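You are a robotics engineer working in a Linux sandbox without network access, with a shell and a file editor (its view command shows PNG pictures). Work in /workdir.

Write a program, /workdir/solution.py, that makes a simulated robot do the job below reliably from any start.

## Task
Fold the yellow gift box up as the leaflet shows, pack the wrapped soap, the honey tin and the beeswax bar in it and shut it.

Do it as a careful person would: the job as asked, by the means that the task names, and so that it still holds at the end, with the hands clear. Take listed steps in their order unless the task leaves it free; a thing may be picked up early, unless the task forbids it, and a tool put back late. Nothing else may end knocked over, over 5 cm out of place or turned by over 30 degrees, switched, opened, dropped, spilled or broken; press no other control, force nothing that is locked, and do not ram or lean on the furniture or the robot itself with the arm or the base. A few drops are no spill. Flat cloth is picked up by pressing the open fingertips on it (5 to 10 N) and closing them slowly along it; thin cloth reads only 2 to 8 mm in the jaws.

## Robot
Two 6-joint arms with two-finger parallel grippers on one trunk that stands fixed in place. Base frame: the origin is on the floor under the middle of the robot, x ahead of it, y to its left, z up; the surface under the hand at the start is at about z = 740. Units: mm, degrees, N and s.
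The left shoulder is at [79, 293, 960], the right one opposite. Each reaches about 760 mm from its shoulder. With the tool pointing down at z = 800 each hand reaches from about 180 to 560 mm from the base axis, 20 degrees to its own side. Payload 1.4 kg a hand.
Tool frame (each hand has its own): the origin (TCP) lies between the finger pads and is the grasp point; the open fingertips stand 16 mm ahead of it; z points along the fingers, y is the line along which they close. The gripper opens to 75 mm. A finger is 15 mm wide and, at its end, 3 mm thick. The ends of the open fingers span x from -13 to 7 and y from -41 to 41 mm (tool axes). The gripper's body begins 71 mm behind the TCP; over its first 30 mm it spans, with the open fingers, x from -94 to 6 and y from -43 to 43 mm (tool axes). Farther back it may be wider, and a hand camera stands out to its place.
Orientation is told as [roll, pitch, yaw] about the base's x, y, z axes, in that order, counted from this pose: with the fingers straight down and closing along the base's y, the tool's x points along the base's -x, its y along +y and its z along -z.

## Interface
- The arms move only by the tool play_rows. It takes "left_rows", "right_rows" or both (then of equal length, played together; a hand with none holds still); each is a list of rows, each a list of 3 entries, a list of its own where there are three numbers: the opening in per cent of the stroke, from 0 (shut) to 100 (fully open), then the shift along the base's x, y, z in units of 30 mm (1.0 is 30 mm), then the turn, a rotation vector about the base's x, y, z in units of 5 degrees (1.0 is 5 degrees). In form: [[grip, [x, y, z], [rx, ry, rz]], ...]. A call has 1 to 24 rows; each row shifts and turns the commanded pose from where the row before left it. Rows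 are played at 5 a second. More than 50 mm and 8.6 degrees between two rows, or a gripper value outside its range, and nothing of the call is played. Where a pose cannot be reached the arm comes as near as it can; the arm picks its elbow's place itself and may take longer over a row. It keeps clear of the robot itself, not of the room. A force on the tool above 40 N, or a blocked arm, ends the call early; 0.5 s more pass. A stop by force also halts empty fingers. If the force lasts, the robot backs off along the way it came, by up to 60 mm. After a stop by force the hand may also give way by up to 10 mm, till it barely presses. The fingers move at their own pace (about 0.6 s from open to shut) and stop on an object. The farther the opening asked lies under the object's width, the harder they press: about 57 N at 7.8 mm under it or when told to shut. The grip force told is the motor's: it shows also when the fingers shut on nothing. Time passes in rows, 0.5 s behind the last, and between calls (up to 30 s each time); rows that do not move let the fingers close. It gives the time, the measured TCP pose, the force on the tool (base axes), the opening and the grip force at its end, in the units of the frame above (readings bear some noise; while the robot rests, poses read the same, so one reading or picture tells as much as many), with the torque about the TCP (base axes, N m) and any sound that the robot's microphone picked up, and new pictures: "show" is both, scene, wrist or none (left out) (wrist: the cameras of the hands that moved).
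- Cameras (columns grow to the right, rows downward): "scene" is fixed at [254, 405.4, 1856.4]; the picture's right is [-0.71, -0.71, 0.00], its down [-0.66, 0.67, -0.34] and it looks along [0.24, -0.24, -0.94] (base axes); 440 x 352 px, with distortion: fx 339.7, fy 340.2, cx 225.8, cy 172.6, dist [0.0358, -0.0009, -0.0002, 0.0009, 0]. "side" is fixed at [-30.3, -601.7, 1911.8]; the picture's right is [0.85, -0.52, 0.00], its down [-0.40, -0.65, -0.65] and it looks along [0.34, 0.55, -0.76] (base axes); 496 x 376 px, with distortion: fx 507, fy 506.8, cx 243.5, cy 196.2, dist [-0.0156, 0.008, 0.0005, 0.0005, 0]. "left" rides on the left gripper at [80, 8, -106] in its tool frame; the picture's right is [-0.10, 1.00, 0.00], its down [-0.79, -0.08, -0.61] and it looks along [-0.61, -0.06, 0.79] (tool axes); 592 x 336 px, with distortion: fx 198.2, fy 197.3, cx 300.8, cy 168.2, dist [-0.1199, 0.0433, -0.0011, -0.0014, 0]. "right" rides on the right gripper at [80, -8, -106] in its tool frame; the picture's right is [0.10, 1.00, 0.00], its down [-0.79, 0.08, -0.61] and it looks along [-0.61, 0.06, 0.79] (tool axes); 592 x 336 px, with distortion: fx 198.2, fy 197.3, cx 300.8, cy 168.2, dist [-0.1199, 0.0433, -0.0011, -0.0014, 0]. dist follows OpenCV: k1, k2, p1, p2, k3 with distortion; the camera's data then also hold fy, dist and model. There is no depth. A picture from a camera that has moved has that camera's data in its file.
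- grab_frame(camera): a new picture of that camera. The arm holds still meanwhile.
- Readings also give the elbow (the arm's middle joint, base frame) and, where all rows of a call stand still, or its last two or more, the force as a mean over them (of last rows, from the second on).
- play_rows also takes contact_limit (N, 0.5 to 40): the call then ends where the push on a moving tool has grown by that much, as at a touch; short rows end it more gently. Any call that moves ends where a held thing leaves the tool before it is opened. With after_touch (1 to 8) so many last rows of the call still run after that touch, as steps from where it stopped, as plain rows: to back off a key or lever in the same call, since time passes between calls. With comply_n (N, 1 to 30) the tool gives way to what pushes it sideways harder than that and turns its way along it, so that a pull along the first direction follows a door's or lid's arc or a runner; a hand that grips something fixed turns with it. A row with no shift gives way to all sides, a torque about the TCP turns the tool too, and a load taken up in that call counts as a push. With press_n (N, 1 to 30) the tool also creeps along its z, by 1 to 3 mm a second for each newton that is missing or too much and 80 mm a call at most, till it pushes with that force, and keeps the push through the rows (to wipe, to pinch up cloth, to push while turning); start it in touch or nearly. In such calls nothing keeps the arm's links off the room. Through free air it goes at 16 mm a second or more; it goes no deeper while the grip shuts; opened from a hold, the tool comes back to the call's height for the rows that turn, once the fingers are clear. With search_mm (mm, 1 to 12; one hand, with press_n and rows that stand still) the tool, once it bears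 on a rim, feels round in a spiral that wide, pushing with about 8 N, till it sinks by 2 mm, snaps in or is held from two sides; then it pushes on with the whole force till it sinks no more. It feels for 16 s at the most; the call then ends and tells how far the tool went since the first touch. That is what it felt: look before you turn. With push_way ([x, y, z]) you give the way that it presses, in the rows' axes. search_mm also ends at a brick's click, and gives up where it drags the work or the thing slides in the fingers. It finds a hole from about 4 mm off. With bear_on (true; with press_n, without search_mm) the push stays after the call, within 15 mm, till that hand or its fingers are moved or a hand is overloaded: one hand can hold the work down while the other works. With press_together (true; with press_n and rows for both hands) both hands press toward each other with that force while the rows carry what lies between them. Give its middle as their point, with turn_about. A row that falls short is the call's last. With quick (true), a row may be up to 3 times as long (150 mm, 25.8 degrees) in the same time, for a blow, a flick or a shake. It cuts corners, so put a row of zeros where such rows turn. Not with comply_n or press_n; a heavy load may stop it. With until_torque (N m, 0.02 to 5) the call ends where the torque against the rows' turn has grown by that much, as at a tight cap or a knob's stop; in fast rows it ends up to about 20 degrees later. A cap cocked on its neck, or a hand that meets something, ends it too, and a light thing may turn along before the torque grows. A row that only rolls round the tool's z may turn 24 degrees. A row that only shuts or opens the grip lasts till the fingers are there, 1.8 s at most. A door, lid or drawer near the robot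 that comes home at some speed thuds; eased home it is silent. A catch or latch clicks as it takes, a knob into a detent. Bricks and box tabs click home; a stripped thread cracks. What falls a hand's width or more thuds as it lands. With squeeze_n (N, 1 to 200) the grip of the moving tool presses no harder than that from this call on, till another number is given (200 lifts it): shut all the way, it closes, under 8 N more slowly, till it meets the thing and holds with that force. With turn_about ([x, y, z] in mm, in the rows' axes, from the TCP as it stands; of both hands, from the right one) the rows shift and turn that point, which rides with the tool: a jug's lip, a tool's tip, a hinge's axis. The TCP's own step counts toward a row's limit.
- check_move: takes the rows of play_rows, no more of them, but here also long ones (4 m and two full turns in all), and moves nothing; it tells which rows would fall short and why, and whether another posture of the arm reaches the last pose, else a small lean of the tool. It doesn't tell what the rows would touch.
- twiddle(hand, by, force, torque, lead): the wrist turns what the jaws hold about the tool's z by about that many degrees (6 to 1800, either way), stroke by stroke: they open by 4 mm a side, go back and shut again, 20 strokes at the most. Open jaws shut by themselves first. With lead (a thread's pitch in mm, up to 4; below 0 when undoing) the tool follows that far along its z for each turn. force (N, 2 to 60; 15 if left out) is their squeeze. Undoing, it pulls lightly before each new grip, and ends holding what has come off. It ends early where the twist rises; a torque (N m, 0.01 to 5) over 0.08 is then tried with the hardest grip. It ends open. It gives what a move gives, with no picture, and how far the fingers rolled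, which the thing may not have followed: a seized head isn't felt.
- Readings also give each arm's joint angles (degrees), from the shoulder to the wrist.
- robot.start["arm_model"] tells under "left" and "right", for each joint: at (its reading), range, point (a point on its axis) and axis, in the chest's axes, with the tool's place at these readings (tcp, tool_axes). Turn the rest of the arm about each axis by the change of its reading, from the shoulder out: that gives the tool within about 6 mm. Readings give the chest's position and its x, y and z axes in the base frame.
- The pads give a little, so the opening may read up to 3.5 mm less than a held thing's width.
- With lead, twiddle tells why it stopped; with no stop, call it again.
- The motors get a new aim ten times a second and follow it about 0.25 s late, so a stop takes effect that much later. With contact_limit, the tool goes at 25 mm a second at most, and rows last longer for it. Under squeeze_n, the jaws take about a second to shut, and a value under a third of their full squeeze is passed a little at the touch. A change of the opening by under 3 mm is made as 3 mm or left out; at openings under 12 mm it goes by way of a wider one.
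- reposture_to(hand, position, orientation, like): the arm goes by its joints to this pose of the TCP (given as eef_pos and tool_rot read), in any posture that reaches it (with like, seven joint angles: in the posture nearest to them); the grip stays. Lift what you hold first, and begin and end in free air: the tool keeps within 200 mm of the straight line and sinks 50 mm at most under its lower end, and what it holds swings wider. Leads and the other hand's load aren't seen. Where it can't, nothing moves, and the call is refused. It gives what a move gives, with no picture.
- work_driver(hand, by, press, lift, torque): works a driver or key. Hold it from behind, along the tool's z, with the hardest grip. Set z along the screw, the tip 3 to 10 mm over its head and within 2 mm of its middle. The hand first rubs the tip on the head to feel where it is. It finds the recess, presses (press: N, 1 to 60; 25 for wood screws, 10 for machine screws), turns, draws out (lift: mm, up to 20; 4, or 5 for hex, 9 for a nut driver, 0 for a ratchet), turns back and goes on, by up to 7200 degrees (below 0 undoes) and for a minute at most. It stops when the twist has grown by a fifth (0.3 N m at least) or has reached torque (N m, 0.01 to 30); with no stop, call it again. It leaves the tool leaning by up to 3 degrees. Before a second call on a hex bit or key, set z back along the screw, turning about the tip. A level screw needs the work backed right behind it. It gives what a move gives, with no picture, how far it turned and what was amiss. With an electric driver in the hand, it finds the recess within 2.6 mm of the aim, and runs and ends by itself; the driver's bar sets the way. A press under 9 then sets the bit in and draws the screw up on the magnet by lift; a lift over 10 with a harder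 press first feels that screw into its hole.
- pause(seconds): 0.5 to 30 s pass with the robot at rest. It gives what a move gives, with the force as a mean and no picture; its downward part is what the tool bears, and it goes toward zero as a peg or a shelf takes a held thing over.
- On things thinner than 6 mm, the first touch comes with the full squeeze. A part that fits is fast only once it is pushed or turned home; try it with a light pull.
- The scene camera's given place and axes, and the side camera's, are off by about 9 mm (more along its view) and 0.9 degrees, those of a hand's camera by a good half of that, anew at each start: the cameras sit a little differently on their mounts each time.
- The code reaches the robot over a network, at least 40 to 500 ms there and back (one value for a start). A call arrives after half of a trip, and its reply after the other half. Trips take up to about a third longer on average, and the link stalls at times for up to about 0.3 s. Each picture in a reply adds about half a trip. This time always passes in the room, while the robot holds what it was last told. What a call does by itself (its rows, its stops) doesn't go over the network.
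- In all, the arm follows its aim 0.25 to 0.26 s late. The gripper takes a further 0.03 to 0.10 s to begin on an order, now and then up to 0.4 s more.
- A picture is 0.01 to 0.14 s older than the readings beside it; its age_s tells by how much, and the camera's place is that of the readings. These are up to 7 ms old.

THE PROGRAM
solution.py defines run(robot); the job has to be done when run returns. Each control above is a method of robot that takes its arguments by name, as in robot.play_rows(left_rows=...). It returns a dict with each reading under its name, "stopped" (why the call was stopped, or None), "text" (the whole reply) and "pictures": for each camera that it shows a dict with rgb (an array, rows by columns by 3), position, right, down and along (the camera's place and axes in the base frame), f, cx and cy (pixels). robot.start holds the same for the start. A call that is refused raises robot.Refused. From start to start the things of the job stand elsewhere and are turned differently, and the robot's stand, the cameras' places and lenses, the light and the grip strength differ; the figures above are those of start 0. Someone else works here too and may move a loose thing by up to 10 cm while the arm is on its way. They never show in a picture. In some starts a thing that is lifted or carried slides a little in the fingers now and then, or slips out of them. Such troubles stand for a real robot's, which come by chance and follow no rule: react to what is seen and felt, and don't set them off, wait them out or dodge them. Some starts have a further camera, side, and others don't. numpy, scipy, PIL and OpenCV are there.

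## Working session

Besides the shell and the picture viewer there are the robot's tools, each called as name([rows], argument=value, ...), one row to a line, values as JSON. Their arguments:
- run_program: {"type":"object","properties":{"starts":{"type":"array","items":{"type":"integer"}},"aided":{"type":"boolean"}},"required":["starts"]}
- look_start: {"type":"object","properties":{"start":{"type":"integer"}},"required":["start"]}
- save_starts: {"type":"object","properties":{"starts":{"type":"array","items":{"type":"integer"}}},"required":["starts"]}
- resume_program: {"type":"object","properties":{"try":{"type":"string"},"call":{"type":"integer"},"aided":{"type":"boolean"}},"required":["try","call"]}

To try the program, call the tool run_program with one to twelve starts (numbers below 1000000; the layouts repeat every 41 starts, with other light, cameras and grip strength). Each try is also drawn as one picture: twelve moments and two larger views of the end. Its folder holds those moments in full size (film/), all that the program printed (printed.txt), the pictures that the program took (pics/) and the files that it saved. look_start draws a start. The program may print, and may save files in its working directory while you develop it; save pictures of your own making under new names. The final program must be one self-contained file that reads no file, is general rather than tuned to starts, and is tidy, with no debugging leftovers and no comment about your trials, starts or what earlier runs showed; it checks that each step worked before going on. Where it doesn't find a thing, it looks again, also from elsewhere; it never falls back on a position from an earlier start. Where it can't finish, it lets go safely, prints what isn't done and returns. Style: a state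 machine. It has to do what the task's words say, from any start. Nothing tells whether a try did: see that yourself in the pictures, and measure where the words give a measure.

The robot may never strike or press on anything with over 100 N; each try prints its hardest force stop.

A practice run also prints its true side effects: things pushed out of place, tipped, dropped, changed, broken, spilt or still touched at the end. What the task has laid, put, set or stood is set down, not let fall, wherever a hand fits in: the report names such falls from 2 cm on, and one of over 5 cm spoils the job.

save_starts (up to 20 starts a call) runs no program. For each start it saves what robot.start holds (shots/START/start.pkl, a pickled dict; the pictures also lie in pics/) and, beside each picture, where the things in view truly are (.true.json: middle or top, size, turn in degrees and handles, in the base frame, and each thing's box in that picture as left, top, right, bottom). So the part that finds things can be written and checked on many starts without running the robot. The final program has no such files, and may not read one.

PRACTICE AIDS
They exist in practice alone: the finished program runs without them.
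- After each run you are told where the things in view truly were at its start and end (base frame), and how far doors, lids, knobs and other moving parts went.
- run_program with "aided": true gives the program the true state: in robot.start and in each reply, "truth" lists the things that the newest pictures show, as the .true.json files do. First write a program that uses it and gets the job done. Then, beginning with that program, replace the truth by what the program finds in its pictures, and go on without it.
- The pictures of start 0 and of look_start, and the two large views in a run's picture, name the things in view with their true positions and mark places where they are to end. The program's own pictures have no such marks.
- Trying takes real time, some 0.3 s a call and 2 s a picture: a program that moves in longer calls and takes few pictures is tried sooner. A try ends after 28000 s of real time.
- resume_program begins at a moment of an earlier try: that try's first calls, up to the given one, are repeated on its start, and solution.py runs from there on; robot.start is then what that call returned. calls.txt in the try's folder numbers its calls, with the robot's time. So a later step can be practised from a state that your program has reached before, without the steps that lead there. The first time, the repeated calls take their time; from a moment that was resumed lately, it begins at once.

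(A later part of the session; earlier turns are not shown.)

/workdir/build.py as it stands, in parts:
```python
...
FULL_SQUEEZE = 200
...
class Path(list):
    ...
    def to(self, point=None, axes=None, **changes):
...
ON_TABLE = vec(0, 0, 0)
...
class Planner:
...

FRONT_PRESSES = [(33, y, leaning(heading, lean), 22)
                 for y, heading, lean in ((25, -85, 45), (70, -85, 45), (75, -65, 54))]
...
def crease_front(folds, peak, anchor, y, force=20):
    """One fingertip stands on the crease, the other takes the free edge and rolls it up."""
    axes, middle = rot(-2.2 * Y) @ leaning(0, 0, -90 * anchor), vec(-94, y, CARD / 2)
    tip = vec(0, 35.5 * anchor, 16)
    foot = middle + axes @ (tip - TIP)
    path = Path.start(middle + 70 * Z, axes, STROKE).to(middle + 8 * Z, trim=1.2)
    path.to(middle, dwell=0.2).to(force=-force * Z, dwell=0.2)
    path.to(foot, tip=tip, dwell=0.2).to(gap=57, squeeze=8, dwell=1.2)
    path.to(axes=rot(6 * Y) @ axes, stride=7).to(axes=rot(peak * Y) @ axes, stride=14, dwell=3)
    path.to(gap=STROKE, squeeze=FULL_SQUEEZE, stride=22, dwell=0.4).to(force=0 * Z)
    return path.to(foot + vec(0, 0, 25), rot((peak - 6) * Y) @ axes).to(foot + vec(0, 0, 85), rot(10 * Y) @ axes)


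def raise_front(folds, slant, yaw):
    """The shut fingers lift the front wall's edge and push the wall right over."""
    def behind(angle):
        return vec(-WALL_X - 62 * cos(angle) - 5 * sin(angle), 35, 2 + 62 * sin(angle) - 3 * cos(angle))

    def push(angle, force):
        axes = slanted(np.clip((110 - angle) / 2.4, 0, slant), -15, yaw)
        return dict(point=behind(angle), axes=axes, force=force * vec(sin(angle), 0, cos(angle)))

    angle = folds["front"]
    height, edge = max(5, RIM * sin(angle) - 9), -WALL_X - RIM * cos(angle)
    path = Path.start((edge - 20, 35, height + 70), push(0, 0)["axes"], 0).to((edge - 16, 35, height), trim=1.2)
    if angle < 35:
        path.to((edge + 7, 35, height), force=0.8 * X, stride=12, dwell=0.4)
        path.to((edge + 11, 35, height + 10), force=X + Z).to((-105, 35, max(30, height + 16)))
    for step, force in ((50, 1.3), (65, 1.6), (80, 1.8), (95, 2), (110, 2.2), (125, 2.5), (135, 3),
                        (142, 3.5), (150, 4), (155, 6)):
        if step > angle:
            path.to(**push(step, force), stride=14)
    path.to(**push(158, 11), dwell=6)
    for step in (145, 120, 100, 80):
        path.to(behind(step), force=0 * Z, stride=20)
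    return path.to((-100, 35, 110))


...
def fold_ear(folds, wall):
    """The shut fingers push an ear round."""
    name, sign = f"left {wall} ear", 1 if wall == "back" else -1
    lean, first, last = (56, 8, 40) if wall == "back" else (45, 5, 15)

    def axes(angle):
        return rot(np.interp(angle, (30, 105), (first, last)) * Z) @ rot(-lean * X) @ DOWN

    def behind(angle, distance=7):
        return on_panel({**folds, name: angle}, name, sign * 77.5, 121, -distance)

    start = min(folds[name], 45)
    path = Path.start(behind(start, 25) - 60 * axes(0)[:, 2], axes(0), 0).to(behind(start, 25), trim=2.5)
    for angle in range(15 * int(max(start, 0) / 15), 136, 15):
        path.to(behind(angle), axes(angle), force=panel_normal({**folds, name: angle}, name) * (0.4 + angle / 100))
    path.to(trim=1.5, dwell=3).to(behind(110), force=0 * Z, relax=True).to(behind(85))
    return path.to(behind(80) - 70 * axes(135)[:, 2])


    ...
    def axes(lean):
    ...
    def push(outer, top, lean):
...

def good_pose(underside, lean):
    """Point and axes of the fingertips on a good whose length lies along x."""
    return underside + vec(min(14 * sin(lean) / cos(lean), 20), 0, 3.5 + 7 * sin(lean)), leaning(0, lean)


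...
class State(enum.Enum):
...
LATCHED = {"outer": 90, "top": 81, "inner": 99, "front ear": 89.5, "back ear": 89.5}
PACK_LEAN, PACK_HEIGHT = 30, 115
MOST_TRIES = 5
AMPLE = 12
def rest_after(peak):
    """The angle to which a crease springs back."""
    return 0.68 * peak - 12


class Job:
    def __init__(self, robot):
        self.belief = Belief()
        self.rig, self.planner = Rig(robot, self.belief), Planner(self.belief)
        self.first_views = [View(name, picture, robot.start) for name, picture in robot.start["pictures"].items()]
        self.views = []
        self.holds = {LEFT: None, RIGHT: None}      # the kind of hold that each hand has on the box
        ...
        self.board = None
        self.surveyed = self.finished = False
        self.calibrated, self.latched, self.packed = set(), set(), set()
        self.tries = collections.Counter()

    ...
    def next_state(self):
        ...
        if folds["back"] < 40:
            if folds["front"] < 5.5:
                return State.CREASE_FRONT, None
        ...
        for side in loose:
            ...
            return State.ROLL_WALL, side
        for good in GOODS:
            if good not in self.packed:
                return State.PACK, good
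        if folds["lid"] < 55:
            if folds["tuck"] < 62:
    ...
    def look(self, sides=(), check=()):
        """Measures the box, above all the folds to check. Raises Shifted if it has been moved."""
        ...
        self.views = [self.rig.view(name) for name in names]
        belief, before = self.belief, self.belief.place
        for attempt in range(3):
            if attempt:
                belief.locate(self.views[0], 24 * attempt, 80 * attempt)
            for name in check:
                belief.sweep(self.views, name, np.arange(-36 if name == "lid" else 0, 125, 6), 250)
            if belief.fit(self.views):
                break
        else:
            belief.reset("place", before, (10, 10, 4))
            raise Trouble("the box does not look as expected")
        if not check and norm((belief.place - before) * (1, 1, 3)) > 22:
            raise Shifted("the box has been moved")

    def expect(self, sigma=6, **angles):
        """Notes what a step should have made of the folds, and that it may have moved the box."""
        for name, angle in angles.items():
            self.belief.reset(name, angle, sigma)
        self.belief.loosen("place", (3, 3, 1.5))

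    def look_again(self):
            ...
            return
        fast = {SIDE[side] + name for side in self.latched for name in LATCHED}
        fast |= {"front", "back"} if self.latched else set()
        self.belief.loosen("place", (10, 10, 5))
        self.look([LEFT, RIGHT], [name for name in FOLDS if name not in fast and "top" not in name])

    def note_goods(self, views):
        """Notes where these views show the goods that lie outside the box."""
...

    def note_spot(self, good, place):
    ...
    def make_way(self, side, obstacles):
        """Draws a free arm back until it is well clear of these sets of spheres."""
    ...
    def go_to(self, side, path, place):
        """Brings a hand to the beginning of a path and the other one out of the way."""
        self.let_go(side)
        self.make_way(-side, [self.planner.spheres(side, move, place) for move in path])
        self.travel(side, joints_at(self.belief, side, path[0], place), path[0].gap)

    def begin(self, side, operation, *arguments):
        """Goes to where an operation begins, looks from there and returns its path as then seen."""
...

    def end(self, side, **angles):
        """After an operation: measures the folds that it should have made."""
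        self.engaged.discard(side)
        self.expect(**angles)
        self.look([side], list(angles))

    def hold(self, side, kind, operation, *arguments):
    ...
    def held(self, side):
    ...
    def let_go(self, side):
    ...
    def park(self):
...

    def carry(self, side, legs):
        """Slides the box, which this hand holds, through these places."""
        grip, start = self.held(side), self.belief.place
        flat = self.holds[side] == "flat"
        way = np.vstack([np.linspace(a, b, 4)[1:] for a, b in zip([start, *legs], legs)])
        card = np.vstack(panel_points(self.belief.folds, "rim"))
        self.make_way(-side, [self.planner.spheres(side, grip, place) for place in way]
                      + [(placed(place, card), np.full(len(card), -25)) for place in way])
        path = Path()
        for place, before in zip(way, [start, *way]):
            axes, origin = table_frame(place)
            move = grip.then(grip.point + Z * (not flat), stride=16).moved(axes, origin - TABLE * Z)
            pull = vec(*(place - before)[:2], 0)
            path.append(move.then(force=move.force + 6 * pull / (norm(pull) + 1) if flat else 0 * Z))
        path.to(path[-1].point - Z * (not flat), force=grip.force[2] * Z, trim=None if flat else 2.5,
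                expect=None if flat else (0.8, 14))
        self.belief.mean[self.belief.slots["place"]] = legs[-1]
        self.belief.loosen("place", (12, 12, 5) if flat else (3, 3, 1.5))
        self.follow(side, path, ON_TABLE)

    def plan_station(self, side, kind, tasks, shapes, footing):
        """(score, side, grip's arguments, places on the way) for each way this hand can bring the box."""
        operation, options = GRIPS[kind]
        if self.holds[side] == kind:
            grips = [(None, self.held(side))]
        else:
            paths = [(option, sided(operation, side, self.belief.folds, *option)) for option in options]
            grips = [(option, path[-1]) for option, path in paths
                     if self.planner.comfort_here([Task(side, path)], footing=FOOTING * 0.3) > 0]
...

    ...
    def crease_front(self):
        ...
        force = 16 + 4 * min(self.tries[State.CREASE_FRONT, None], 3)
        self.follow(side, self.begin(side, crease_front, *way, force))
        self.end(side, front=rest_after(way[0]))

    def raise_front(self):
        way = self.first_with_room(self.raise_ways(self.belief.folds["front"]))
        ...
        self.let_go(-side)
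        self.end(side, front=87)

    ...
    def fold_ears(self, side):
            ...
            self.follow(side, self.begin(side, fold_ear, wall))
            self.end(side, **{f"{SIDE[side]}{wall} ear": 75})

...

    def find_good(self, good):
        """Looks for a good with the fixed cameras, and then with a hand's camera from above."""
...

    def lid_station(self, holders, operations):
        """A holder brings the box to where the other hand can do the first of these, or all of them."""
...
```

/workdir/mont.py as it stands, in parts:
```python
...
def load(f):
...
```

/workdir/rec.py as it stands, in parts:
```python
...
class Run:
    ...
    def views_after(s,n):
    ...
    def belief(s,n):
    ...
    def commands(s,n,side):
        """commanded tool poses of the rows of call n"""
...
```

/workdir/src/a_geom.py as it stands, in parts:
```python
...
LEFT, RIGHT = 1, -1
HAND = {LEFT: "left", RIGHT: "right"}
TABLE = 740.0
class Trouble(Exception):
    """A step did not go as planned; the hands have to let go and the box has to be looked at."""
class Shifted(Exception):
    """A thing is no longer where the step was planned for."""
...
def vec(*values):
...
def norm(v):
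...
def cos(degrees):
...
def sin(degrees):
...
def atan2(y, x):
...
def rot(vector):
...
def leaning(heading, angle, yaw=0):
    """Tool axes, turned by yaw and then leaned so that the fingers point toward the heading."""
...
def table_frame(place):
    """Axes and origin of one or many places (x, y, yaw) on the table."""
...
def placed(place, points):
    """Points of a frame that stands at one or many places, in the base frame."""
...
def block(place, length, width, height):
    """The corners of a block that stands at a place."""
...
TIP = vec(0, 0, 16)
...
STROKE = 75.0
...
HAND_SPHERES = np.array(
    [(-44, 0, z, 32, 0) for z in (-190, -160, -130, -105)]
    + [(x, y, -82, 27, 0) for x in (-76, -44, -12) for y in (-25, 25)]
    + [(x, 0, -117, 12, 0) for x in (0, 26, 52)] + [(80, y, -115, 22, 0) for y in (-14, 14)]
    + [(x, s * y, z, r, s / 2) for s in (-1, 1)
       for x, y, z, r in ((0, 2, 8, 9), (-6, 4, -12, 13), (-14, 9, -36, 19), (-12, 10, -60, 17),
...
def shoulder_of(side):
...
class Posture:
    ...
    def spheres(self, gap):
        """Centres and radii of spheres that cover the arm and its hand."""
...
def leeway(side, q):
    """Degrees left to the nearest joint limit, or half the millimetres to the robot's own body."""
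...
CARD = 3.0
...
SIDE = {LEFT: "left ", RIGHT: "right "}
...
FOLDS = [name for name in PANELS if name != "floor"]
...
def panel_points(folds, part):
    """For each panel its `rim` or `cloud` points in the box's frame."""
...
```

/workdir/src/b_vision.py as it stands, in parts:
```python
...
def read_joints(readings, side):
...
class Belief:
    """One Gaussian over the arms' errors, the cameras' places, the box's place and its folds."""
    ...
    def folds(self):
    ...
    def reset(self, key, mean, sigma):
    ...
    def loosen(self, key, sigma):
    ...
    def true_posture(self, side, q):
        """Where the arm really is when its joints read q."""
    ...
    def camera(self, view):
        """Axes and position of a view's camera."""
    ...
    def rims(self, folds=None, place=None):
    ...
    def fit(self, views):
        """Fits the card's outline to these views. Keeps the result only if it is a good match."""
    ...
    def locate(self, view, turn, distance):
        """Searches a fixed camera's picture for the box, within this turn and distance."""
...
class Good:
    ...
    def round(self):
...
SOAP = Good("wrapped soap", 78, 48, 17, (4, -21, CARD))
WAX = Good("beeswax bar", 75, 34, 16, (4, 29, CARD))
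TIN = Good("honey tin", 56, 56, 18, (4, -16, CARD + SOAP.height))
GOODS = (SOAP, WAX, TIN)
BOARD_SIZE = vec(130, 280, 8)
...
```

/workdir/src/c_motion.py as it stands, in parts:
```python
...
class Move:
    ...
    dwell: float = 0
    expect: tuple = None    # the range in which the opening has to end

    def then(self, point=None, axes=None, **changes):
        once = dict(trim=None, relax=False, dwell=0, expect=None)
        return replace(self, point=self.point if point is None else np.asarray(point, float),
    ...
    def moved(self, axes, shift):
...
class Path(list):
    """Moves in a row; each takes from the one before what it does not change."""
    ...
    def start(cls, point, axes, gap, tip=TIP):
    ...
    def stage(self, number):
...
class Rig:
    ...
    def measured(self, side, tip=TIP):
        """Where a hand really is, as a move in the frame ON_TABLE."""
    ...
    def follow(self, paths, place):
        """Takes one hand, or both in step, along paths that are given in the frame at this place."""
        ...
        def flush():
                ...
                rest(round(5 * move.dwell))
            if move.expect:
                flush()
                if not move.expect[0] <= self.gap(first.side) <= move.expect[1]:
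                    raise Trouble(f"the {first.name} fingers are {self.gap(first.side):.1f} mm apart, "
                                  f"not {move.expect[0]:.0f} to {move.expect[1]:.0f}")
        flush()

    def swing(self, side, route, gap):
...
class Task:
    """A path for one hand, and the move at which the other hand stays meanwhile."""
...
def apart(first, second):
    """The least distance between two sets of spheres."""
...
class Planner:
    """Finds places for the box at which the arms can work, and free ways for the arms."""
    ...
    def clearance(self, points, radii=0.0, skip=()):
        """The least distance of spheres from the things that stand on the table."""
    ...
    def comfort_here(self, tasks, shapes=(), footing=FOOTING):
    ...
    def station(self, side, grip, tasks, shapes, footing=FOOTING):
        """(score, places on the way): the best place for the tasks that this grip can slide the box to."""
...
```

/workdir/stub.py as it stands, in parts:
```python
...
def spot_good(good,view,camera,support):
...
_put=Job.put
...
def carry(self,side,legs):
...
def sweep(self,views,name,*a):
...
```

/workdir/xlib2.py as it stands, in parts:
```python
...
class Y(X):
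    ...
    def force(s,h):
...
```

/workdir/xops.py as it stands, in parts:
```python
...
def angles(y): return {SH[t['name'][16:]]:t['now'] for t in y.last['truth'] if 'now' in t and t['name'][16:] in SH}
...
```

```bash
cd /workdir && sed -n '/begin right press/,+14p' runs/056_start25/trace.txt | cut -c1-170; cat > d8.py <<'E'
from rec import *
R=Run('056_start25');B=R.belief(72);B.fit(R.views_after(70))
ax,o=table_frame(B.place)
for n in range(72,79):
    _,name,a,r=R.recs[n]
    if 'right_eef_pos' not in r: continue
    A=B.true_posture(RIGHT,read_joints(r,RIGHT));print(n,name,(A.tcp+A.axes@TIP-o)@ax,A.axes[:,2]@ax,read_joints(r,RIGHT),r['right_wrist_force'],r['right_finger_gap'])
    if 'right_rows' in a: print('   ',[((p+Rr@TIP-o)@ax).round().tolist() for p,Rr,g in R.commands(n,RIGHT)][:8])
E
python3 d8.py
```

```text
 69 108.5   begin right press [33, 75, 22]
 70 112.5  play_ R17      g0.0/0.0  
 72 112.5   look [-1] dplace [ 4.5 -0.6 -0.4] 
 73 116.5  play_ R12      g0.0/0.0  box[446. 167.  17.] t0 stopped in row 12 (right hand): the arm was blocked; the commanded pose is now the measured one
 73 116.5 TROUBLE a move was cut short: stopped in row 12 (right hand): the arm was blocked; the commanded pose is now the measured one ['raise_front', 'hold', 'follow', 
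 74 118.5  play_ R7       g0.0/0.0  box[432.  90.  16.] t9 
 75 119.3  repos          g0.0/0.0  box[432.  90.  16.] t9 
 76 120.2  repos          g0.0/0.0  box[432.  89.  16.] t9 
 77 123.2  play_ L12      g0.0/0.0  box[432.  89.  16.] t9 
 78 127.0  play_ R16      g0.0/0.0  box[ 250. -326.  -21.] t61 
 79 127.0  grab_ scene    g-1.0/-1.0  box[ 250. -326.  -21.] t61 
 80 127.0  grab_ side     g-1.0/-1.0  box[ 250. -326.  -21.] t60 
 81 127.0  grab_ left     g-1.0/-1.0  box[ 250. -326.  -21.] t60 
 82 127.0  grab_ right    g-1.0/-1.0  box[ 250. -326.  -21.] t60 
 82 127.0   fit FAILED ['scene', 'side', 'left', 'right'] 0/664 chi 0
73 play_rows [ 32.5 -74.6   4.1] [ 0.3  0.7 -0.6] [ 30.2  67.9  69.4  -1.3  41.2 -27. ] [-2.5, -1.3, 1.9] 0.0
    [[3.0, -118.0, 47.0], [13.0, -101.0, 36.0], [21.0, -84.0, 26.0], [28.0, -66.0, 15.0], [28.0, -66.0, 7.0], [28.0, -66.0, 7.0], [13.0, -75.0, -22.0], [-2.0, -83.0, -47.0]]
74 play_rows [  -2.  -146.1   50.3] [ 0.3  0.7 -0.6] [ 23.3  52.9  84.8   6.2  43.2 -19. ] [3.2, 1.3, -1.5] 0.0
    [[27.0, -67.0, 10.0], [27.0, -67.0, 10.0], [21.0, -82.0, 24.0], [15.0, -96.0, 36.0], [9.0, -109.0, 48.0], [3.0, -123.0, 59.0], [-3.0, -137.0, 71.0]]
75 reposture_to [  -1.9 -146.6   50.2] [ 0.3  0.7 -0.6] [ 23.2  53.   84.8   6.3  43.2 -19. ] [2.1, 2.2, -1.6] 0.0
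76 reposture_to [  -3.1 -147.5   48.8] [ 0.3  0.7 -0.6] [ 23.2  53.   84.8   6.8  43.  -18.7] [-4.0, -0.1, 0.1] 0.0
77 play_rows [  -3.1 -147.1   49. ] [ 0.3  0.7 -0.6] [ 23.2  53.   84.9   6.5  43.1 -18.7] [-2.0, -0.1, -0.4] 0.0
78 play_rows [-341.3 -476.9  278.9] [ 0.1 -0.1 -1. ] [-25.1  -9.9  99.9  80.1   0.1   0.2] [2.6, 0.1, 0.7] 0.0
    [[-3.0, -179.0, 72.0], [-4.0, -215.0, 90.0], [-10.0, -251.0, 108.0], [-20.0, -286.0, 125.0], [-35.0, -319.0, 142.0], [-54.0, -350.0, 158.0], [-77.0, -379.0, 174.0], [-103.0, -405.0, 190.0]]
```

```bash
cd /workdir && cat stub.py | cut -c1-220; cat all.sh; cat > g1.py <<'E'
from rec import *
def truth(i):
    T={}
    for f in glob.glob('shots/%d/pics/*.true.json'%i):
        d=json.load(open(f))
        for t in (d if isinstance(d,list) else d.get('things',[])): T[t['name']]=t
    return T
P=Planner(Belief())
def best(good,place,skews,rolls):
    out=[]
    for lean,yaw,off,roll in itertools.product((0,15,30,40,46,52,58),(0,180),(0,-10 if good.round else -22),rolls):
        turns=np.arange(0,360,10) if good.round else np.add.outer((0,180),skews).ravel()
        fr=place+np.outer(turns,Z);pt=vec(min(14*np.tan(np.radians(lean)),20)+off,0,8+3.5+7*sin(lean));ax=rot(roll*X)@leaning(0,lean,yaw)
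        m=Path.start(pt,ax,min(75,good.width+24))[0];up=m.then(pt+vec(-15,0,45))
        c,r=P.spheres(RIGHT,m,fr);body=np.r_[np.ones(8,bool),HAND_SPHERES[:,2]<-50]
        z=(c[:,body,2]-r[body]).min(1)-748
        lw=np.minimum(P.leeway(RIGHT,m,fr),P.leeway(RIGHT,up,fr));lw[z<-4]=-99
        out.append((round(lw.max()),lean,yaw,off,roll,int(turns[lw.argmax()]),round(z[lw.argmax()])))
    return max(out)
if __name__=='__main__':
  for i in range(40):
    T=truth(i)
    for g in GOODS:
        if g.name not in T: continue
        p=vec(*T[g.name]['centre'][:2],T[g.name]['yaw']);d=p[:2]-(60,-300)
        if norm(d)<500: continue
        a=best(g,p,[0],[0])
        if a[0]<14: print(i,g.name[-4:],p,'r %.0f d %.0f'%(norm(d),(p[2]-atan2(d[1],d[0])+90)%180-90),a,best(g,p,[-20,-10,0,10,20],[0]),best(g,p,[-20,-10,0,10,20],[-15,0,15]))
E
python3 g1.py
```

```text
"""offline stand-in for the robot: python3 stub.py START [START...] [-v]"""
import sys,pickle,json,glob,time,traceback,os
os.environ.setdefault('OMP_NUM_THREADS','1');os.environ.setdefault('OPENBLAS_NUM_THREADS','1')
for f in('a_geom','b_vision','c_motion','d_ops','e_job'): exec(compile(open('src/%s.py'%f).read(),'src/%s.py'%f,'exec'))
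cv2.setNumThreads(1)
np.set_printoptions(precision=1,suppress=True,linewidth=200)
V='-v' in sys.argv
def truth(i):
    T={}
    for f in glob.glob('shots/%d/pics/*.true.json'%i):
        for t in json.load(open(f))['things']: T[t['name']]=t
    return T
def to_rpy(R):
    M=R@DOWN.T
    return [atan2(M[2,1],M[2,2]),np.degrees(np.arcsin(-np.clip(M[2,0],-1,1))),atan2(M[1,0],M[0,0])]
class Stub:
    class Refused(Exception): pass
    def __init__(s,i):
        Stub.me=s;s.start=pickle.load(open('shots/%d/start.pkl'%i,'rb'));s.t=0;s.cpu=0;s.calls=0;s.pics=0;s.rows=0;s.last=time.process_time()
        s.pose={n:[vec(*s.start[n+'_eef_pos']),from_rpy(s.start[n+'_tool_rot']),75.] for n in('left','right')}
        s.mount={n:View(n,s.start['pictures'][n],s.start) for n in s.pose};s.worst=99
    def tick(s,dt):
        c=time.process_time()-s.last;s.cpu+=c;s.t+=dt+.3+c;s.calls+=1
    def reply(s,**k):
        r=dict(stopped=None,text='heard: click',t=s.t,pictures={})
        for n,(p,R,g) in s.pose.items(): r.update({n+'_eef_pos':list(p),n+'_tool_rot':to_rpy(R),n+'_finger_gap':g})
        r.update(k);s.last=time.process_time();return r
    def play_rows(s,left_rows=None,right_rows=None,**k):
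        n=len(left_rows or right_rows);assert 1<=n<=24;s.tick(n/5+.5);s.rows+=n
        json.dumps([left_rows,right_rows,k])
        for name,rows in(('left',left_rows),('right',right_rows)):
            for g,d,w in rows or []:
                assert 0<=g<=100 and norm(vec(*d))*30<=50 and norm(vec(*w))*5<=8.6,(g,d,w)
                P=s.pose[name];P[0]=P[0]+30*vec(*d);P[1]=rot(5*vec(*w))@P[1];P[2]=g*.75
                sd=1 if name=='left' else -1;q=inverse(sd,P[0],P[1]);lw=leeway(sd,q);s.worst=min(s.worst,lw)
                if norm(Posture(sd,q).tcp-P[0])>1: print('   !! unreachable',name,P[0])
        return s.reply()
    def pause(s,seconds): assert .5<=seconds<=30;s.tick(seconds);return s.reply()
    def reposture_to(s,**k): json.dumps(k);s.tick(1);return s.reply()
    def grab_frame(s,camera):
        s.tick(.15);s.pics+=1;J=s.job;p=dict(s.start['pictures'][camera])
        if camera in s.pose:
            P=s.pose[camera];m=s.mount[camera];A=P[1]@m.axes
            p.update(position=list(P[0]+P[1]@m.position),right=list(A[:,0]),down=list(A[:,1]),along=list(A[:,2]))
        elif not J.tries[State.CREASE_FRONT,None]: return s.reply(pictures={camera:p})
        v=View(camera,p,s.reply());m=cv2.GaussianBlur(np.maximum(*[v.silhouette(J.belief.camera(v),[r+k*1.0*np.cross(r[1]-r[0],r[len(r)//2]-r[0])/norm(np.cross(r[1]-r[0],r[len(r)//2]-r[0])+1e-9) for r in J.belief.rims()]
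        p['rgb']=np.uint8(m*vec(215,190,70)+(1-m)*vec(170,125,85))
        return s.reply(pictures={camera:p})
def _gap(self,side):
    g=self.arms[side].goal
    if g is not None and g.expect: return np.mean(g.expect)
    J=Stub.me.job
    return 40 if J.load else self.readings[HAND[side]+'_finger_gap']
Rig.gap=_gap
def spot_good(good,view,camera,support):
    p=GP.get(good)
    if p is None: return []
    u=view.project(camera,vec(*p[:2],755))
    return [(1,p.copy())] if (u>10).all() and (u<np.flip(view.card.shape)-10).all() else []
_put=Job.put
def put(self,good,side,path,place):
    _put(self,good,side,path,place)
    GP[good]=None if place is None else place.copy()
Job.put=put
_ns=Job.next_state
def ns(self):
    r=_ns(self);R=Stub.me
    LOG.append('%5.0f cpu%4.0f %-13s %-12s at %s %s'%(R.t,R.cpu,r[0].name,getattr(r[1],'name',r[1]),self.belief.place.round(),{HAND[k][0]:v for k,v in self.holds.items() if v}))
    if V: print(LOG[-1])
    return r
Job.next_state=ns
_carry=Job.carry
def carry(self,side,legs):
    CARRY.append(HAND[side][0]+self.holds[side][0:2]);
    if V: print('        carry',HAND[side],self.holds[side],np.array(legs).round().tolist())
    _carry(self,side,legs)
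Job.carry=carry
_rec=Job.recover
def rec(self):
    if V: traceback.print_exc(limit=-4)
    _rec(self)
Job.recover=rec
def _sfit(self,views):
    ok=_F(self,views)
    if getattr(self,'frozen',0): self.mean=keep[0]
    return ok
_F=Belief.fit;keep=[0]
def fit(self,views):
    keep[0]=self.mean.copy();return _sfit(self,views)
Belief.fit=fit
_sw=Belief.sweep
def sweep(self,views,name,*a):
    m=self[name];_sw(self,views,name,*a);self.reset(name,m,4)
Belief.sweep=sweep
_sv=Job.survey
def sv(self):
    _sv(self);t=self.T['yellow gift box'];B=self.belief;B.frozen=1
    B.reset('place',vec(*t['centre'][:2],(t['yaw']+180)%180-90),1)
    for n in FOLDS: B.reset(n,0,.4)
    v=View('scene',self.rig.robot.start['pictures']['scene'],self.rig.robot.start);_F(B,[v]);self.note_room([v,View('side',self.rig.robot.start['pictures']['side'],self.rig.robot.start)])
Job.survey=sv
def one(i):
    global GP,LOG,CARRY
    T=truth(i);GP={g:vec(*T[g.name]['centre'][:2],T[g.name]['yaw']) for g in GOODS if g.name in T};LOG=[];CARRY=[]
    R=Stub(i);J=R.job=Job(R);J.T=T;print('== start',i)
    try: J.run()
    except Exception: traceback.print_exc();print(LOG[-1])
    print('   t %.0f cpu %.0f calls %d rows %d pics %d worst leeway %.1f'%(R.t,R.cpu,R.calls,R.rows,R.pics,R.worst),' '.join(CARRY),flush=True)
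    return J
if __name__=='__main__':
    for i in [int(a) for a in sys.argv[1:] if a[0]!='-']: J=one(i)
#!/bin/bash
[ "$1" = show ] || (timeout 570 python3 stub.py $(seq 0 19) > /tmp/s1.txt 2>&1 & timeout 570 python3 stub.py $(seq 20 39) > /tmp/s2.txt 2>&1; wait)
cat /tmp/s1.txt /tmp/s2.txt | python3 -c "
import sys,re
ok=[]
for b in sys.stdin.read().split('== start ')[1:]:
    L=b.splitlines();m=re.search(r't (\d+) cpu (\d+).*leeway (\S+)(.*)',L[-1]);u=list(dict.fromkeys(l[:90] for l in L[1:-1] if 'is folded' not in l))
    if u or not m: print(L[0],u,L[-1][-40:])
    else: ok.append('%s:%s/%d'%(L[0],m[1],len(m[4].split())))
print(' '.join(ok))"Traceback (most recent call last):
  File "/workdir/g1.py", line 27, in <module>
    a=best(g,p,[0],[0])
  File "/workdir/g1.py", line 16, in best
    z=(c[:,body,2]-r[body]).min(1)-748
       ~^^^^^^^^^^
IndexError: boolean index did not match indexed array along axis 1; size of axis is 41 but size of corresponding boolean axis is 35
```

```bash
cd /workdir && sed -i 's/np.ones(8,bool)/np.ones(14,bool)/' g1.py && python3 g1.py
```

```text
3 soap [ 699. -164. -101.] r 653 d 67 (-12, 52, 0, 0, 0, 180, 3) (9, 52, 0, -22, 0, 160, 5) (38, 52, 0, -22, -15, 160, 0)
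3  bar [ 612. -151.  -94.] r 572 d 71 (6, 52, 0, 0, 0, 180, 5) (46, 46, 0, -22, 0, 160, 20) (62, 40, 0, -22, -15, 160, 30)
7  bar [631. -71.  81.] r 615 d 59 (10, 52, 0, -22, 0, 0, 5) (46, 52, 0, -22, 0, -20, 5) (60, 52, 0, -22, -15, -20, 0)
21 soap [ 771. -144.  -71.] r 728 d -83 (-12, 52, 180, 0, 0, 180, -1) (-12, 52, 180, 0, 0, 180, -1) (-12, 52, 180, 0, 0, 180, -1)
21  bar [ 689. -177.  -64.] r 641 d -75 (-12, 52, 0, 0, 0, 0, 2) (-12, 52, 0, 0, 0, -20, 1) (35, 52, 0, -22, 15, 20, 0)
26  bar [ 615. -131.  113.] r 580 d -84 (-12, 52, 0, 0, 0, 180, 3) (22, 52, 0, -22, 0, 200, 5) (48, 46, 0, 0, 15, 200, 15)
37 soap [ 628. -242.  -73.] r 571 d -79 (-12, 52, 0, 0, 0, 0, 4) (39, 52, 0, -22, 0, 20, 5) (54, 40, 0, 0, 15, 20, 30)
39  tin [723. -47. 158.] r 710 d -43 (-12, 52, 180, 0, 0, 320, -2) (-12, 52, 180, 0, 0, 320, -2) (7, 52, 0, -10, -15, 240, 0)
```

```bash
cd /workdir && python3 - <<'E'
def sub(path,pairs):
    s=open(path).read()
    for a,b in pairs:
        assert s.count(a)==1,(s.count(a),a)
        s=s.replace(a,b)
    open(path,'w').write(s)
def between(path,a,b,new):
    s=open(path).read();i=s.index(a);j=s.index(b,i) if b else len(s)
    open(path,'w').write(s[:i]+new+s[j:])
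open('ed.py','w').write('''def sub(path,pairs):
    s=open(path).read()
    for a,b in pairs:
        assert s.count(a)==1,(s.count(a),a)
        s=s.replace(a,b)
    open(path,'w').write(s)
def between(path,a,b,new):
    s=open(path).read();i=s.index(a);j=s.index(b,i) if b else len(s)
    open(path,'w').write(s[:i]+new+s[j:])
A,B,C,D,E=['src/%s.py'%n for n in('a_geom','b_vision','c_motion','d_ops','e_job')]
''')
from ed import *
sub(C,[('''    expect: tuple = None    # the range in which the opening has to end
''','''    expect: tuple = None    # the range in which the opening has to end
    within: float = None    # how near the tip has to come
'''),("dwell=0, expect=None)","dwell=0, expect=None, within=None)"),
('''            if move.expect:
                flush()
                if not move.expect[0] <= self.gap(first.side) <= move.expect[1]:
                    raise Trouble(f"the {first.name} fingers are {self.gap(first.side):.1f} mm apart, "
                                  f"not {move.expect[0]:.0f} to {move.expect[1]:.0f}")
        flush()
''','''            if move.expect or move.within:
                flush()
                self.verify(first)
        flush()

    def verify(self, arm):
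        goal, gap = arm.goal, self.gap(arm.side)
        if goal.expect and not goal.expect[0] <= gap <= goal.expect[1]:
            raise Trouble(f"the {arm.name} fingers are {gap:.1f} mm apart, not {goal.expect[0]} to {goal.expect[1]}")
        miss = norm(self.measured(arm.side, goal.tip).point - goal.point)
        if goal.within and miss > goal.within:
            raise Trouble(f"the {arm.name} hand has stopped {miss:.0f} mm short")
''')])
sub(D,[("leaning(heading, lean), 22)","leaning(heading, lean), 16)"),
("stride=14, dwell=3)\n","stride=14, dwell=3,\n                                               expect=(60, STROKE))\n"),
('''    for step, force in ((50, 1.3), (65, 1.6), (80, 1.8), (95, 2), (110, 2.2), (125, 2.5), (135, 3),
                        (142, 3.5), (150, 4), (155, 6)):''','''    for step, force in ((50, 1.3), (65, 1.6), (80, 1.8), (95, 2), (110, 2.2), (125, 2.5), (135, 3), (142, 4)):'''),
('''    path.to(**push(158, 11), dwell=6)
    for step in (145, 120, 100, 80):
        path.to(behind(step), force=0 * Z, stride=20)''','''    path.to(**push(147, 6), dwell=2).to(trim=1.5, dwell=3.5)
    for step in (135, 115, 100, 80):
        path.to(behind(step), force=0 * Z, stride=20, relax=True)'''),
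('''    for angle in range(15 * int(max(start, 0) / 15), 136, 15):''','''    for angle in range(15 * math.floor(start / 15 + 0.5), 136, 15):'''),
("(0.4 + angle / 100))","(0.4 + max(angle, 0) / 100))"),
])
between(D,'def good_pose(',None,'''# A grasp is the fingers' lean along a good's length, and their offset from its middle.
PACKING_GRASP = (30, 0)
FETCHING_GRASPS = [(lean, 0) for lean in (15, 0, -15, 30, -30, 40, 46, 52)] + [(46, -20), (52, -20)]


def good_pose(underside, grasp):
    """Point and axes of the fingertips on a good whose length lies along x."""
    lean, offset = grasp
    return underside + vec(14 * sin(lean) / cos(lean) + offset, 0, 3.5 + 7 * abs(sin(lean))), leaning(0, lean)


def pick_good(good, support, grasp):
    """In the good's frame: from above it, down to the grip and up again."""
    point, axes = good_pose(support * Z, grasp)
    holding = (good.width - 7, good.width + 4)
    path = Path.start(point + 60 * Z, axes, min(good.width + 32, STROKE)).to(point + 24 * Z, trim=1.5)
    path.to(point, within=9).to(gap=0, squeeze=28, expect=holding)
    return path.to(point + 70 * Z, expect=holding)


def set_good(good, underside, grasp, height):
    """From this height down to where the good rests, and up again without it."""
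    point, axes = good_pose(underside, grasp)
    above = vec(point[0] - 8, point[1], height)
    path = Path([Path.start(above, axes, 0)[0].then(squeeze=28)])
    path.to(point + 22 * Z, trim=1.5, expect=(good.width - 7, good.width + 4), within=8)
    path.to(point, force=-Z, stride=12, dwell=0.2, within=12)
    path.to(gap=good.width + 9, squeeze=FULL_SQUEEZE, stage=1).to(point + 10 * Z, force=0 * Z)
    return path.to(above, stride=22)


def pull_good(good, support, lean, spin, distance):
    """In a frame that faces away from the arm: the shut fingers draw a good nearer by its top."""
    axes, top = leaning(0, lean) @ rot(spin * Z), vec(-8, 0, support + good.height + 3)
    path = Path.start(top + vec(-20, 0, 50), axes, 0).to(top + 10 * Z, trim=2).to(top, force=-4 * Z, dwell=0.4)
    path.to(top - distance * X, force=-4 * Z - 2 * X, stride=10, dwell=0.4).to(force=0 * Z)
    return path.to(top + vec(-distance, 0, 50), stride=22)
''')
sub(E,[("PACK_LEAN, PACK_HEIGHT = 30, 115\n","PACK_HEIGHT = 115\nLOOKOUTS = [(480, -280), (620, -130), (440, -20), (340, -200), (600, -420)]\n"),
('''        for good in GOODS:
            if good not in self.packed:
                return State.PACK, good
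''','''        for good in (WAX, SOAP, TIN):
            if good not in self.packed:
                return State.PACK, good
'''),
('''        belief, before = self.belief, self.belief.place
        for attempt in range(3):
            if attempt:
                belief.locate(self.views[0], 24 * attempt, 80 * attempt)
            for name in check:
                belief.sweep(self.views, name, np.arange(-36 if name == "lid" else 0, 125, 6), 250)
            if belief.fit(self.views):
                break
        else:
            belief.reset("place", before, (10, 10, 4))
            raise Trouble("the box does not look as expected")
''','''        belief, before = self.belief, self.belief.place
        mean, cov = belief.mean.copy(), belief.cov.copy()
        for turn, distance in ((0, 0), (24, 100), (60, 260)):
            if distance:
                belief.locate(self.views[0], turn, distance)
                belief.fit(self.views)
            for name in check:
                belief.sweep(self.views, name, np.arange(-42 if bends_back(name) else 0, 125, 6), 300)
            if belief.fit(self.views):
                break
            belief.mean, belief.cov = mean.copy(), cov.copy()
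        else:
            belief.loosen("place", (10, 10, 4))
            raise Trouble("the box does not look as expected")
'''),
('''        for name, angle in angles.items():
            self.belief.reset(name, angle, sigma)
        self.belief.loosen("place", (3, 3, 1.5))
''','''        for name in self.free_folds():
            self.belief.loosen(name, 3.5 if abs(self.belief[name][0]) > 10 else 1)
        for name, angle in angles.items():
            self.belief.reset(name, angle, sigma)
        self.belief.loosen("place", (3, 3, 1.5))

    def free_folds(self):
        fast = {SIDE[side] + name for side in self.latched for name in LATCHED}
        fast |= {"front", "back"} if self.latched else set()
        return [name for name in FOLDS if name not in fast and "top" not in name]
'''),
('''        fast = {SIDE[side] + name for side in self.latched for name in LATCHED}
        fast |= {"front", "back"} if self.latched else set()
        self.belief.loosen("place", (10, 10, 5))
        self.look([LEFT, RIGHT], [name for name in FOLDS if name not in fast and "top" not in name])
''','''        self.belief.loosen("place", (10, 10, 5))
        self.look([LEFT, RIGHT], self.free_folds())
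'''),
('''    return 0.68 * peak - 12

''','''    return 0.68 * peak - 12


def bends_back(fold):
    """Whether anything but the table keeps a fold from going below zero."""
    return fold.endswith(("ear", "wing", "lid", "tuck"))

'''),
('''    def end(self, side, **angles):
        """After an operation: measures the folds that it should have made."""
        self.engaged.discard(side)
        self.expect(**angles)
        self.look([side], list(angles))
''','''    def end(self, side, *also, **angles):
        """After an operation: measures the folds that it should have made or may have changed."""
        self.engaged.discard(side)
        self.expect(**angles)
        self.look([side], [*angles, *also])
'''),
('''        self.follow(side, self.begin(side, crease_front, *way, force))
        self.end(side, front=rest_after(way[0]))
''','''        self.follow(side, self.begin(side, crease_front, *way, force))
        self.engaged.discard(side)
        self.expect(1, front=rest_after(way[0]))
'''),
("self.end(side, front=87)",'self.end(side, "left front ear", "right front ear", front=87)'),
('''            self.end(side, **{f"{SIDE[side]}{wall} ear": 75})''','''            self.end(side, *["back"] * (wall == "back"), **{f"{SIDE[side]}{wall} ear": 75})'''),
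('''            if folds["front"] < 5.5:''','''            if folds["front"] < 4 or not self.creased:'''),
("self.surveyed = self.finished = False","self.surveyed = self.creased = self.finished = False"),
("        self.expect(1, front=rest_after(way[0]))\n","        self.expect(1, front=rest_after(way[0]))\n        self.creased = True\n"),
('''        self.let_go(side)
        self.look([side], ["front"])
''','''        self.let_go(side)
        self.belief.locate(self.rig.view("scene"), 32, 60)
        self.look([side], ["front"])
        raise Shifted("the blank has been slid")
'''),
])
between(E,'    def carry(self','    def plan_station','''    def carry(self, side, legs):
        """Slides the box, which this hand holds, through these places."""
        grip, start = self.held(side), self.belief.place
        way = np.vstack([np.linspace(a, b, 4)[1:] for a, b in zip([start, *legs], legs)])
        card = np.vstack(panel_points(self.belief.folds, "rim"))
        self.make_way(-side, [self.planner.spheres(side, grip, place) for place in way]
                      + [(placed(place, card), np.full(len(card), -25)) for place in way])

        def at(place, lift, force):
            axes, origin = table_frame(place)
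            return grip.then(grip.point + lift * Z, stride=16).moved(axes, origin - TABLE * Z).then(force=force)

        if self.holds[side] == "flat":
            # The fingertips only both bear on the card, and turn it, while they do not pull it.
            path = Path()
            for place, before in zip(way[2::3], [start, *legs]):
                pull = vec(*(place - before)[:2], 0)
                path += [at(vec(*before[:2], place[2]), 0, grip.force).then(dwell=0.4),
                         at(place, 0, grip.force + 7 * pull / (norm(pull) + 1)).then(dwell=0.4),
                         at(place, 0, grip.force).then(dwell=0.2)]
        else:
            path = Path(at(place, 1, 0 * Z) for place in way)
            path.append(at(way[-1], 0, grip.force[2] * Z).then(trim=2.5, expect=(0.8, 14)))
        self.belief.mean[self.belief.slots["place"]] = legs[-1]
        self.belief.loosen("place", (3, 3, 1.5))
        self.follow(side, path, ON_TABLE)

''')
between(E,'    def find_good(','    def lid_station(','''    def facing(self, spot):
        """A frame at this spot whose x points away from the right shoulder."""
        return vec(*spot[:2], atan2(*(spot[:2] - shoulder_of(RIGHT)[:2])[::-1]))

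    def look_down_on(self, spot):
        """A picture of a spot on the table, taken by the right hand from as near as it gets."""
        frame = self.facing(spot)
        paths = [Path.start((-back, 0, height), leaning(0, lean), STROKE) for back, height, lean in
                 ((-20, 110, 15), (20, 110, 30), (-60, 150, -10), (70, 125, 38), (150, 140, 40), (30, 220, 25))]
        card = placed(self.belief.place, np.vstack(panel_points(self.belief.folds, "cloud")))

        def room(path):
            spheres = self.planner.spheres(RIGHT, path[0], frame)
            return min(self.planner.leeway(RIGHT, path[0], frame), apart(spheres, (card, np.zeros(len(card)))) - 15,
                       self.planner.clearance(*spheres) - 15, 6)

        self.go_to(RIGHT, max(paths, key=room), frame)
        return self.rig.view("right")

    def find_good(self, good):
        """Looks for a good until the right hand's camera has seen it from close by."""
        for lookout in [None, *LOOKOUTS]:
            if good not in self.spots:
                if lookout is None:
                    self.park()
                views = [self.look_down_on(vec(*lookout))] if lookout else []
                self.note_goods(views + [self.rig.view(name) for name in self.rig.fixed_cameras])
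            while good in self.spots:
                spot, view = self.spots[good], self.look_down_on(self.spots[good])
                del self.spots[good], self.planner.solids[good]
                if good in self.note_goods([view], [good]) and norm((self.spots[good] - spot)[:2]) < 40:
                    return True
        return False

    def support_at(self, place):
        if self.board is None:
            return BOARD_SIZE[2]
        on_board = (np.abs((vec(*place[:2], 0) - vec(*self.board[:2], 0)) @ rot(self.board[2] * Z)) < BOARD_SIZE / 2)
        return BOARD_SIZE[2] * on_board.all()

    def best_pick(self, good, sides, grasps, skews):
        """Hand, frame and grasp of the most comfortable grip on a good, or None."""
        place, support = self.spots[good], self.support_at(self.spots[good])
        skews = np.zeros(24) if good.round else np.tile(skews, 2)
        frames = place + np.outer(np.linspace(0, 360, 25)[:-1] if good.round else np.repeat((0, 180), len(skews) / 2) + skews, Z)
        card = placed(self.belief.place, np.vstack(panel_points(self.belief.folds, "cloud")))
        best = (2, None)
        for side, grasp in itertools.product(sides, grasps[:8] if good.round else grasps):
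            path = pick_good(good, support, grasp)
            score = np.min([self.planner.leeway(side, move, frames) for move in path], 0)
            spheres = self.planner.spheres(side, path[2], frames)
            room = np.minimum(apart(spheres, (card, np.zeros(len(card)))),
                              self.planner.clearance(*spheres, skip=("board", good)) + 12)
            score = np.minimum(np.minimum(score, room), 16 - np.abs(skews) / 4 + grasp[1] / 6 - abs(grasp[0]) / 20 - 2 * (side == LEFT))
            best = max(best, (score.max(), (side, frames[score.argmax()], grasp)), key=lambda pair: pair[0])
        return best[1]

    def pack(self, good):
        tasks = [Task(RIGHT, set_good(g, vec(*g.berth), PACKING_GRASP, PACK_HEIGHT)) for g in GOODS]
        if self.planner.comfort_here(tasks) < 6:
            self.station(sorted(HAND, key=lambda side: not self.holds[side]), "wall", lambda holder, grip: tasks)
        for side in HAND:
            self.let_go(side)
        if not self.find_good(good):
            if self.seen_inside(good):
                return self.packed.add(good)
            raise Trouble(f"the {good.name} is not to be seen")
        direct = self.best_pick(good, [RIGHT], [PACKING_GRASP], (-10, 0, 10))
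        if not direct:
            return self.fetch(good)
        self.pick(good, *direct)
        self.put(RIGHT, set_good(good, vec(*good.berth), PACKING_GRASP, PACK_HEIGHT), None)
        self.packed.add(good)

    def fetch(self, good):
        """Brings a good that is hard to reach to where the right hand can take it well."""
        most = 35 if good is WAX else 20
        pick = self.best_pick(good, HAND, FETCHING_GRASPS, np.arange(-most, most + 1, 5))
        if pick:
            self.pick(good, *pick)
            self.shuttle(good, *pick)
        else:
            self.pull(good)
        raise Shifted(f"the {good.name} has been brought nearer")

    def pick(self, good, side, frame, grasp):
        support = self.support_at(frame)
        path = pick_good(good, support, grasp)
        self.go_to(side, path, frame)
        del self.spots[good], self.planner.solids[good]
        self.engaged.add(side)
        self.follow(side, path, frame)
        self.load = side, set_good(good, support * Z, grasp, 85), frame
        self.engaged.discard(side)

    def put(self, side, path, place):
        """Sets the carried good down along a path in the frame at this place, or in the box."""
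        self.go_to(side, path, self.belief.place if place is None else place)
        if place is None:
            self.look([side])
        self.engaged.add(side)
        self.follow(side, path.stage(0), place)
        self.load = None
        self.follow(side, path.stage(1), place)
        self.engaged.discard(side)

    def shuttle(self, good, side, frame, grasp):
        """Sets the carried good down on a free spot of the board or of the table."""
        middle = frame if self.board is None else self.board
        spots = [*placed(middle, np.outer(range(-100, 101, 25), Y))[:, :2],
                 *itertools.product(range(340, 541, 50), range(-440, -39, 50))]
        places = np.array([(*spot, yaw) for spot in spots for yaw in range(-90, 91, 30)])
        card = cKDTree(np.vstack(self.belief.rims()))

        def comfort(place):
            support = self.support_at(place)
            body = np.vstack([block(place, good.length + 10, good.width + wider, 20) for wider in (50, -good.width)])
            free = min(self.planner.clearance(body, skip=("board",) * bool(support)), card.query(body)[0].min() - 30)
            if free < 0 or body[:, 0].min() < self.planner.table_edge + 20:
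                return -np.inf
            moves = [(side, move) for move in set_good(good, support * Z, grasp, 85)[:3:2]]
            moves += [(RIGHT, move) for move in pick_good(good, support, PACKING_GRASP)[:3:2]]
            return min(12, *(self.planner.leeway(s, move, place) for s, move in moves)) - norm(place - frame) / 200

        place = max(places, key=comfort)
        if comfort(place) < 0:
            raise Trouble(f"there is no free spot for the {good.name}")
        self.put(side, set_good(good, self.support_at(place) * Z, grasp, 85), place)
        self.note_spot(good, place)

    def pull(self, good):
        """Draws a good that no grasp reaches nearer, as far as its way is free."""
        place, frame = self.spots[good], self.facing(self.spots[good])
        way = rot(frame[2] * Z) @ X
        free = [distance for distance in range(10, 91, 10) if self.planner.clearance(
            block(place - distance * way, good.length, good.width, 20), skip=("board", good)) > 0]
        distance = max([d for k, d in enumerate(free) if d == 10 * k + 10] + [20])
        paths = [pull_good(good, self.support_at(place), lean, spin, distance)
                 for lean, spin in ((45, 0), (55, 90), (62, 90), (68, 90))]
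        path = max(paths, key=lambda path: min(5, *(self.planner.leeway(RIGHT, move, frame) for move in path)))
        self.go_to(RIGHT, path, frame)
        self.engaged.add(RIGHT)
        self.follow(RIGHT, path, frame)
        self.engaged.discard(RIGHT)
        self.note_spot(good, place - distance * way)

    def seen_inside(self, good):
        path = set_good(good, vec(0, 0, CARD), PACKING_GRASP, PACK_HEIGHT + 30)
        self.go_to(RIGHT, [path[0].then(gap=STROKE)], self.belief.place)
        views = [self.rig.view(name) for name in (*self.rig.fixed_cameras, "right")]
        return any(norm(place[:2] - self.belief.place[:2]) < 70 for view in views for height in (CARD, 20)
                   for _, place in spot_good(good, view, self.belief.camera(view), TABLE + height))

''')
sub(E,[("    def note_goods(self, views):","    def note_goods(self, views, goods=GOODS):"),("        for good in GOODS:\n            spots = [(misfit","        for good in goods:\n            spots = [(misfit"),
("np.repeat((0, 180), len(skews) / 2)","np.repeat((0, 180), len(skews) // 2)")])
sub('stub.py',[('''def put(self,good,side,path,place):
    _put(self,good,side,path,place)
    GP[good]=None if place is None else place.copy()
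Job.put=put''','''def put(self,side,path,place):
    _put(self,side,path,place)
    GP[self.good]=None if place is None else place.copy()
    if place is not None: CARRY.append('shuttle')
Job.put=put
_pick=Job.pick
def pick(self,good,*a):
    self.good=good
    if V: print('        pick',good.name,a)
    _pick(self,good,*a)
Job.pick=pick
_pull=Job.pull
def pull(self,good):
    _pull(self,good);GP[good]=self.spots[good].copy();CARRY.append('pull')
    if V: print('        pull',good.name,GP[good])
Job.pull=pull
_loc=Belief.locate
Belief.locate=lambda self,*a: None if getattr(self,'frozen',0) else _loc(self,*a)'''),
("Rig.gap=_gap","Rig.gap=_gap\nRig.verify=lambda s,a:None")])
E
python3 stub.py 21 -v 2>&1 | tail -40
```

```text
NoneType: None
== start 21
    0 cpu   0 SURVEY        None         at [400. 200.   0.] {}
    6 cpu   0 CALIBRATE     1            at [475. 221.  -3.] {}
   33 cpu   1 CALIBRATE     -1           at [475. 221.  -3.] {}
   64 cpu   2 CREASE_FRONT  None         at [475. 221.  -3.] {}
   89 cpu   3 RAISE_FRONT   None         at [475. 221.  -3.] {}
  130 cpu   3 RAISE_BACK    None         at [475. 221.  -3.] {}
        carry left front [[468.0, 241.0, -17.0], [460.0, 260.0, -30.0]]
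  179 cpu   4 FOLD_EARS     -1           at [460. 260. -30.] {}
        carry left front [[480.0, 260.0, -25.0], [500.0, 260.0, -20.0]]
  225 cpu   6 CREASE_FLAP   -1           at [500. 260. -20.] {'l': 'front'}
  250 cpu   6 FOLD_EARS     1            at [500. 260. -20.] {'l': 'front'}
        carry left front [[490.0, 240.0, -20.0], [480.0, 220.0, -20.0]]
        carry right front [[480.0, 200.0, -5.0], [480.0, 180.0, 10.0]]
  310 cpu   8 CREASE_FLAP   1            at [480. 180.  10.] {'r': 'front'}
  335 cpu   9 ROLL_WALL     -1           at [480. 180.  10.] {'r': 'front'}
  380 cpu   9 ROLL_WALL     1            at [480. 180.  10.] {'r': 'wall'}
  409 cpu  10 PACK          beeswax bar  at [480. 180.  10.] {'l': 'latch'}
        carry left wall [[470.0, 150.0, 20.0], [460.0, 120.0, 30.0]]
        pick beeswax bar (-1, array([ 689., -177.,  -34.]), (52, 0))
  448 cpu  11 PACK          beeswax bar  at [460. 120.  30.] {}
        pick beeswax bar (-1, array([ 618.3, -198.9,   -5. ]), (52, 0))
  469 cpu  12 PACK          beeswax bar  at [460. 120.  30.] {}
        pick beeswax bar (-1, array([ 618.3, -198.9,   -5. ]), (52, 0))
  491 cpu  13 PACK          beeswax bar  at [460. 120.  30.] {}
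        pick beeswax bar (-1, array([ 618.3, -198.9,   -5. ]), (52, 0))
  512 cpu  14 PACK          beeswax bar  at [460. 120.  30.] {}
        pick beeswax bar (-1, array([ 618.3, -198.9,   -5. ]), (52, 0))
  534 cpu  15 PACK          beeswax bar  at [460. 120.  30.] {}
        pick beeswax bar (-1, array([ 618.3, -198.9,   -5. ]), (52, 0))
  555 cpu  16 PACK          beeswax bar  at [460. 120.  30.] {}
        pick beeswax bar (-1, array([ 618.3, -198.9,   -5. ]), (52, 0))
  576 cpu  17 PACK          beeswax bar  at [460. 120.  30.] {}
        pick beeswax bar (-1, array([ 618.3, -198.9,   -5. ]), (52, 0))
  598 cpu  18 PACK          beeswax bar  at [460. 120.  30.] {}
        pick beeswax bar (-1, array([ 618.3, -198.9,   -5. ]), (52, 0))
  619 cpu  19 PACK          beeswax bar  at [460. 120.  30.] {}
Not done: packing (beeswax bar) keeps failing. Side walls latched: 2 of 2. Goods not packed: wrapped soap, beeswax bar, honey tin. Lid at -8 of 90 degrees.
   t 630 cpu 19 calls 405 rows 1463 pics 101 worst leeway 3.8 lfr lfr lfr rfr lwa shuttle shuttle shuttle shuttle shuttle shuttle shuttle shuttle shuttle
```

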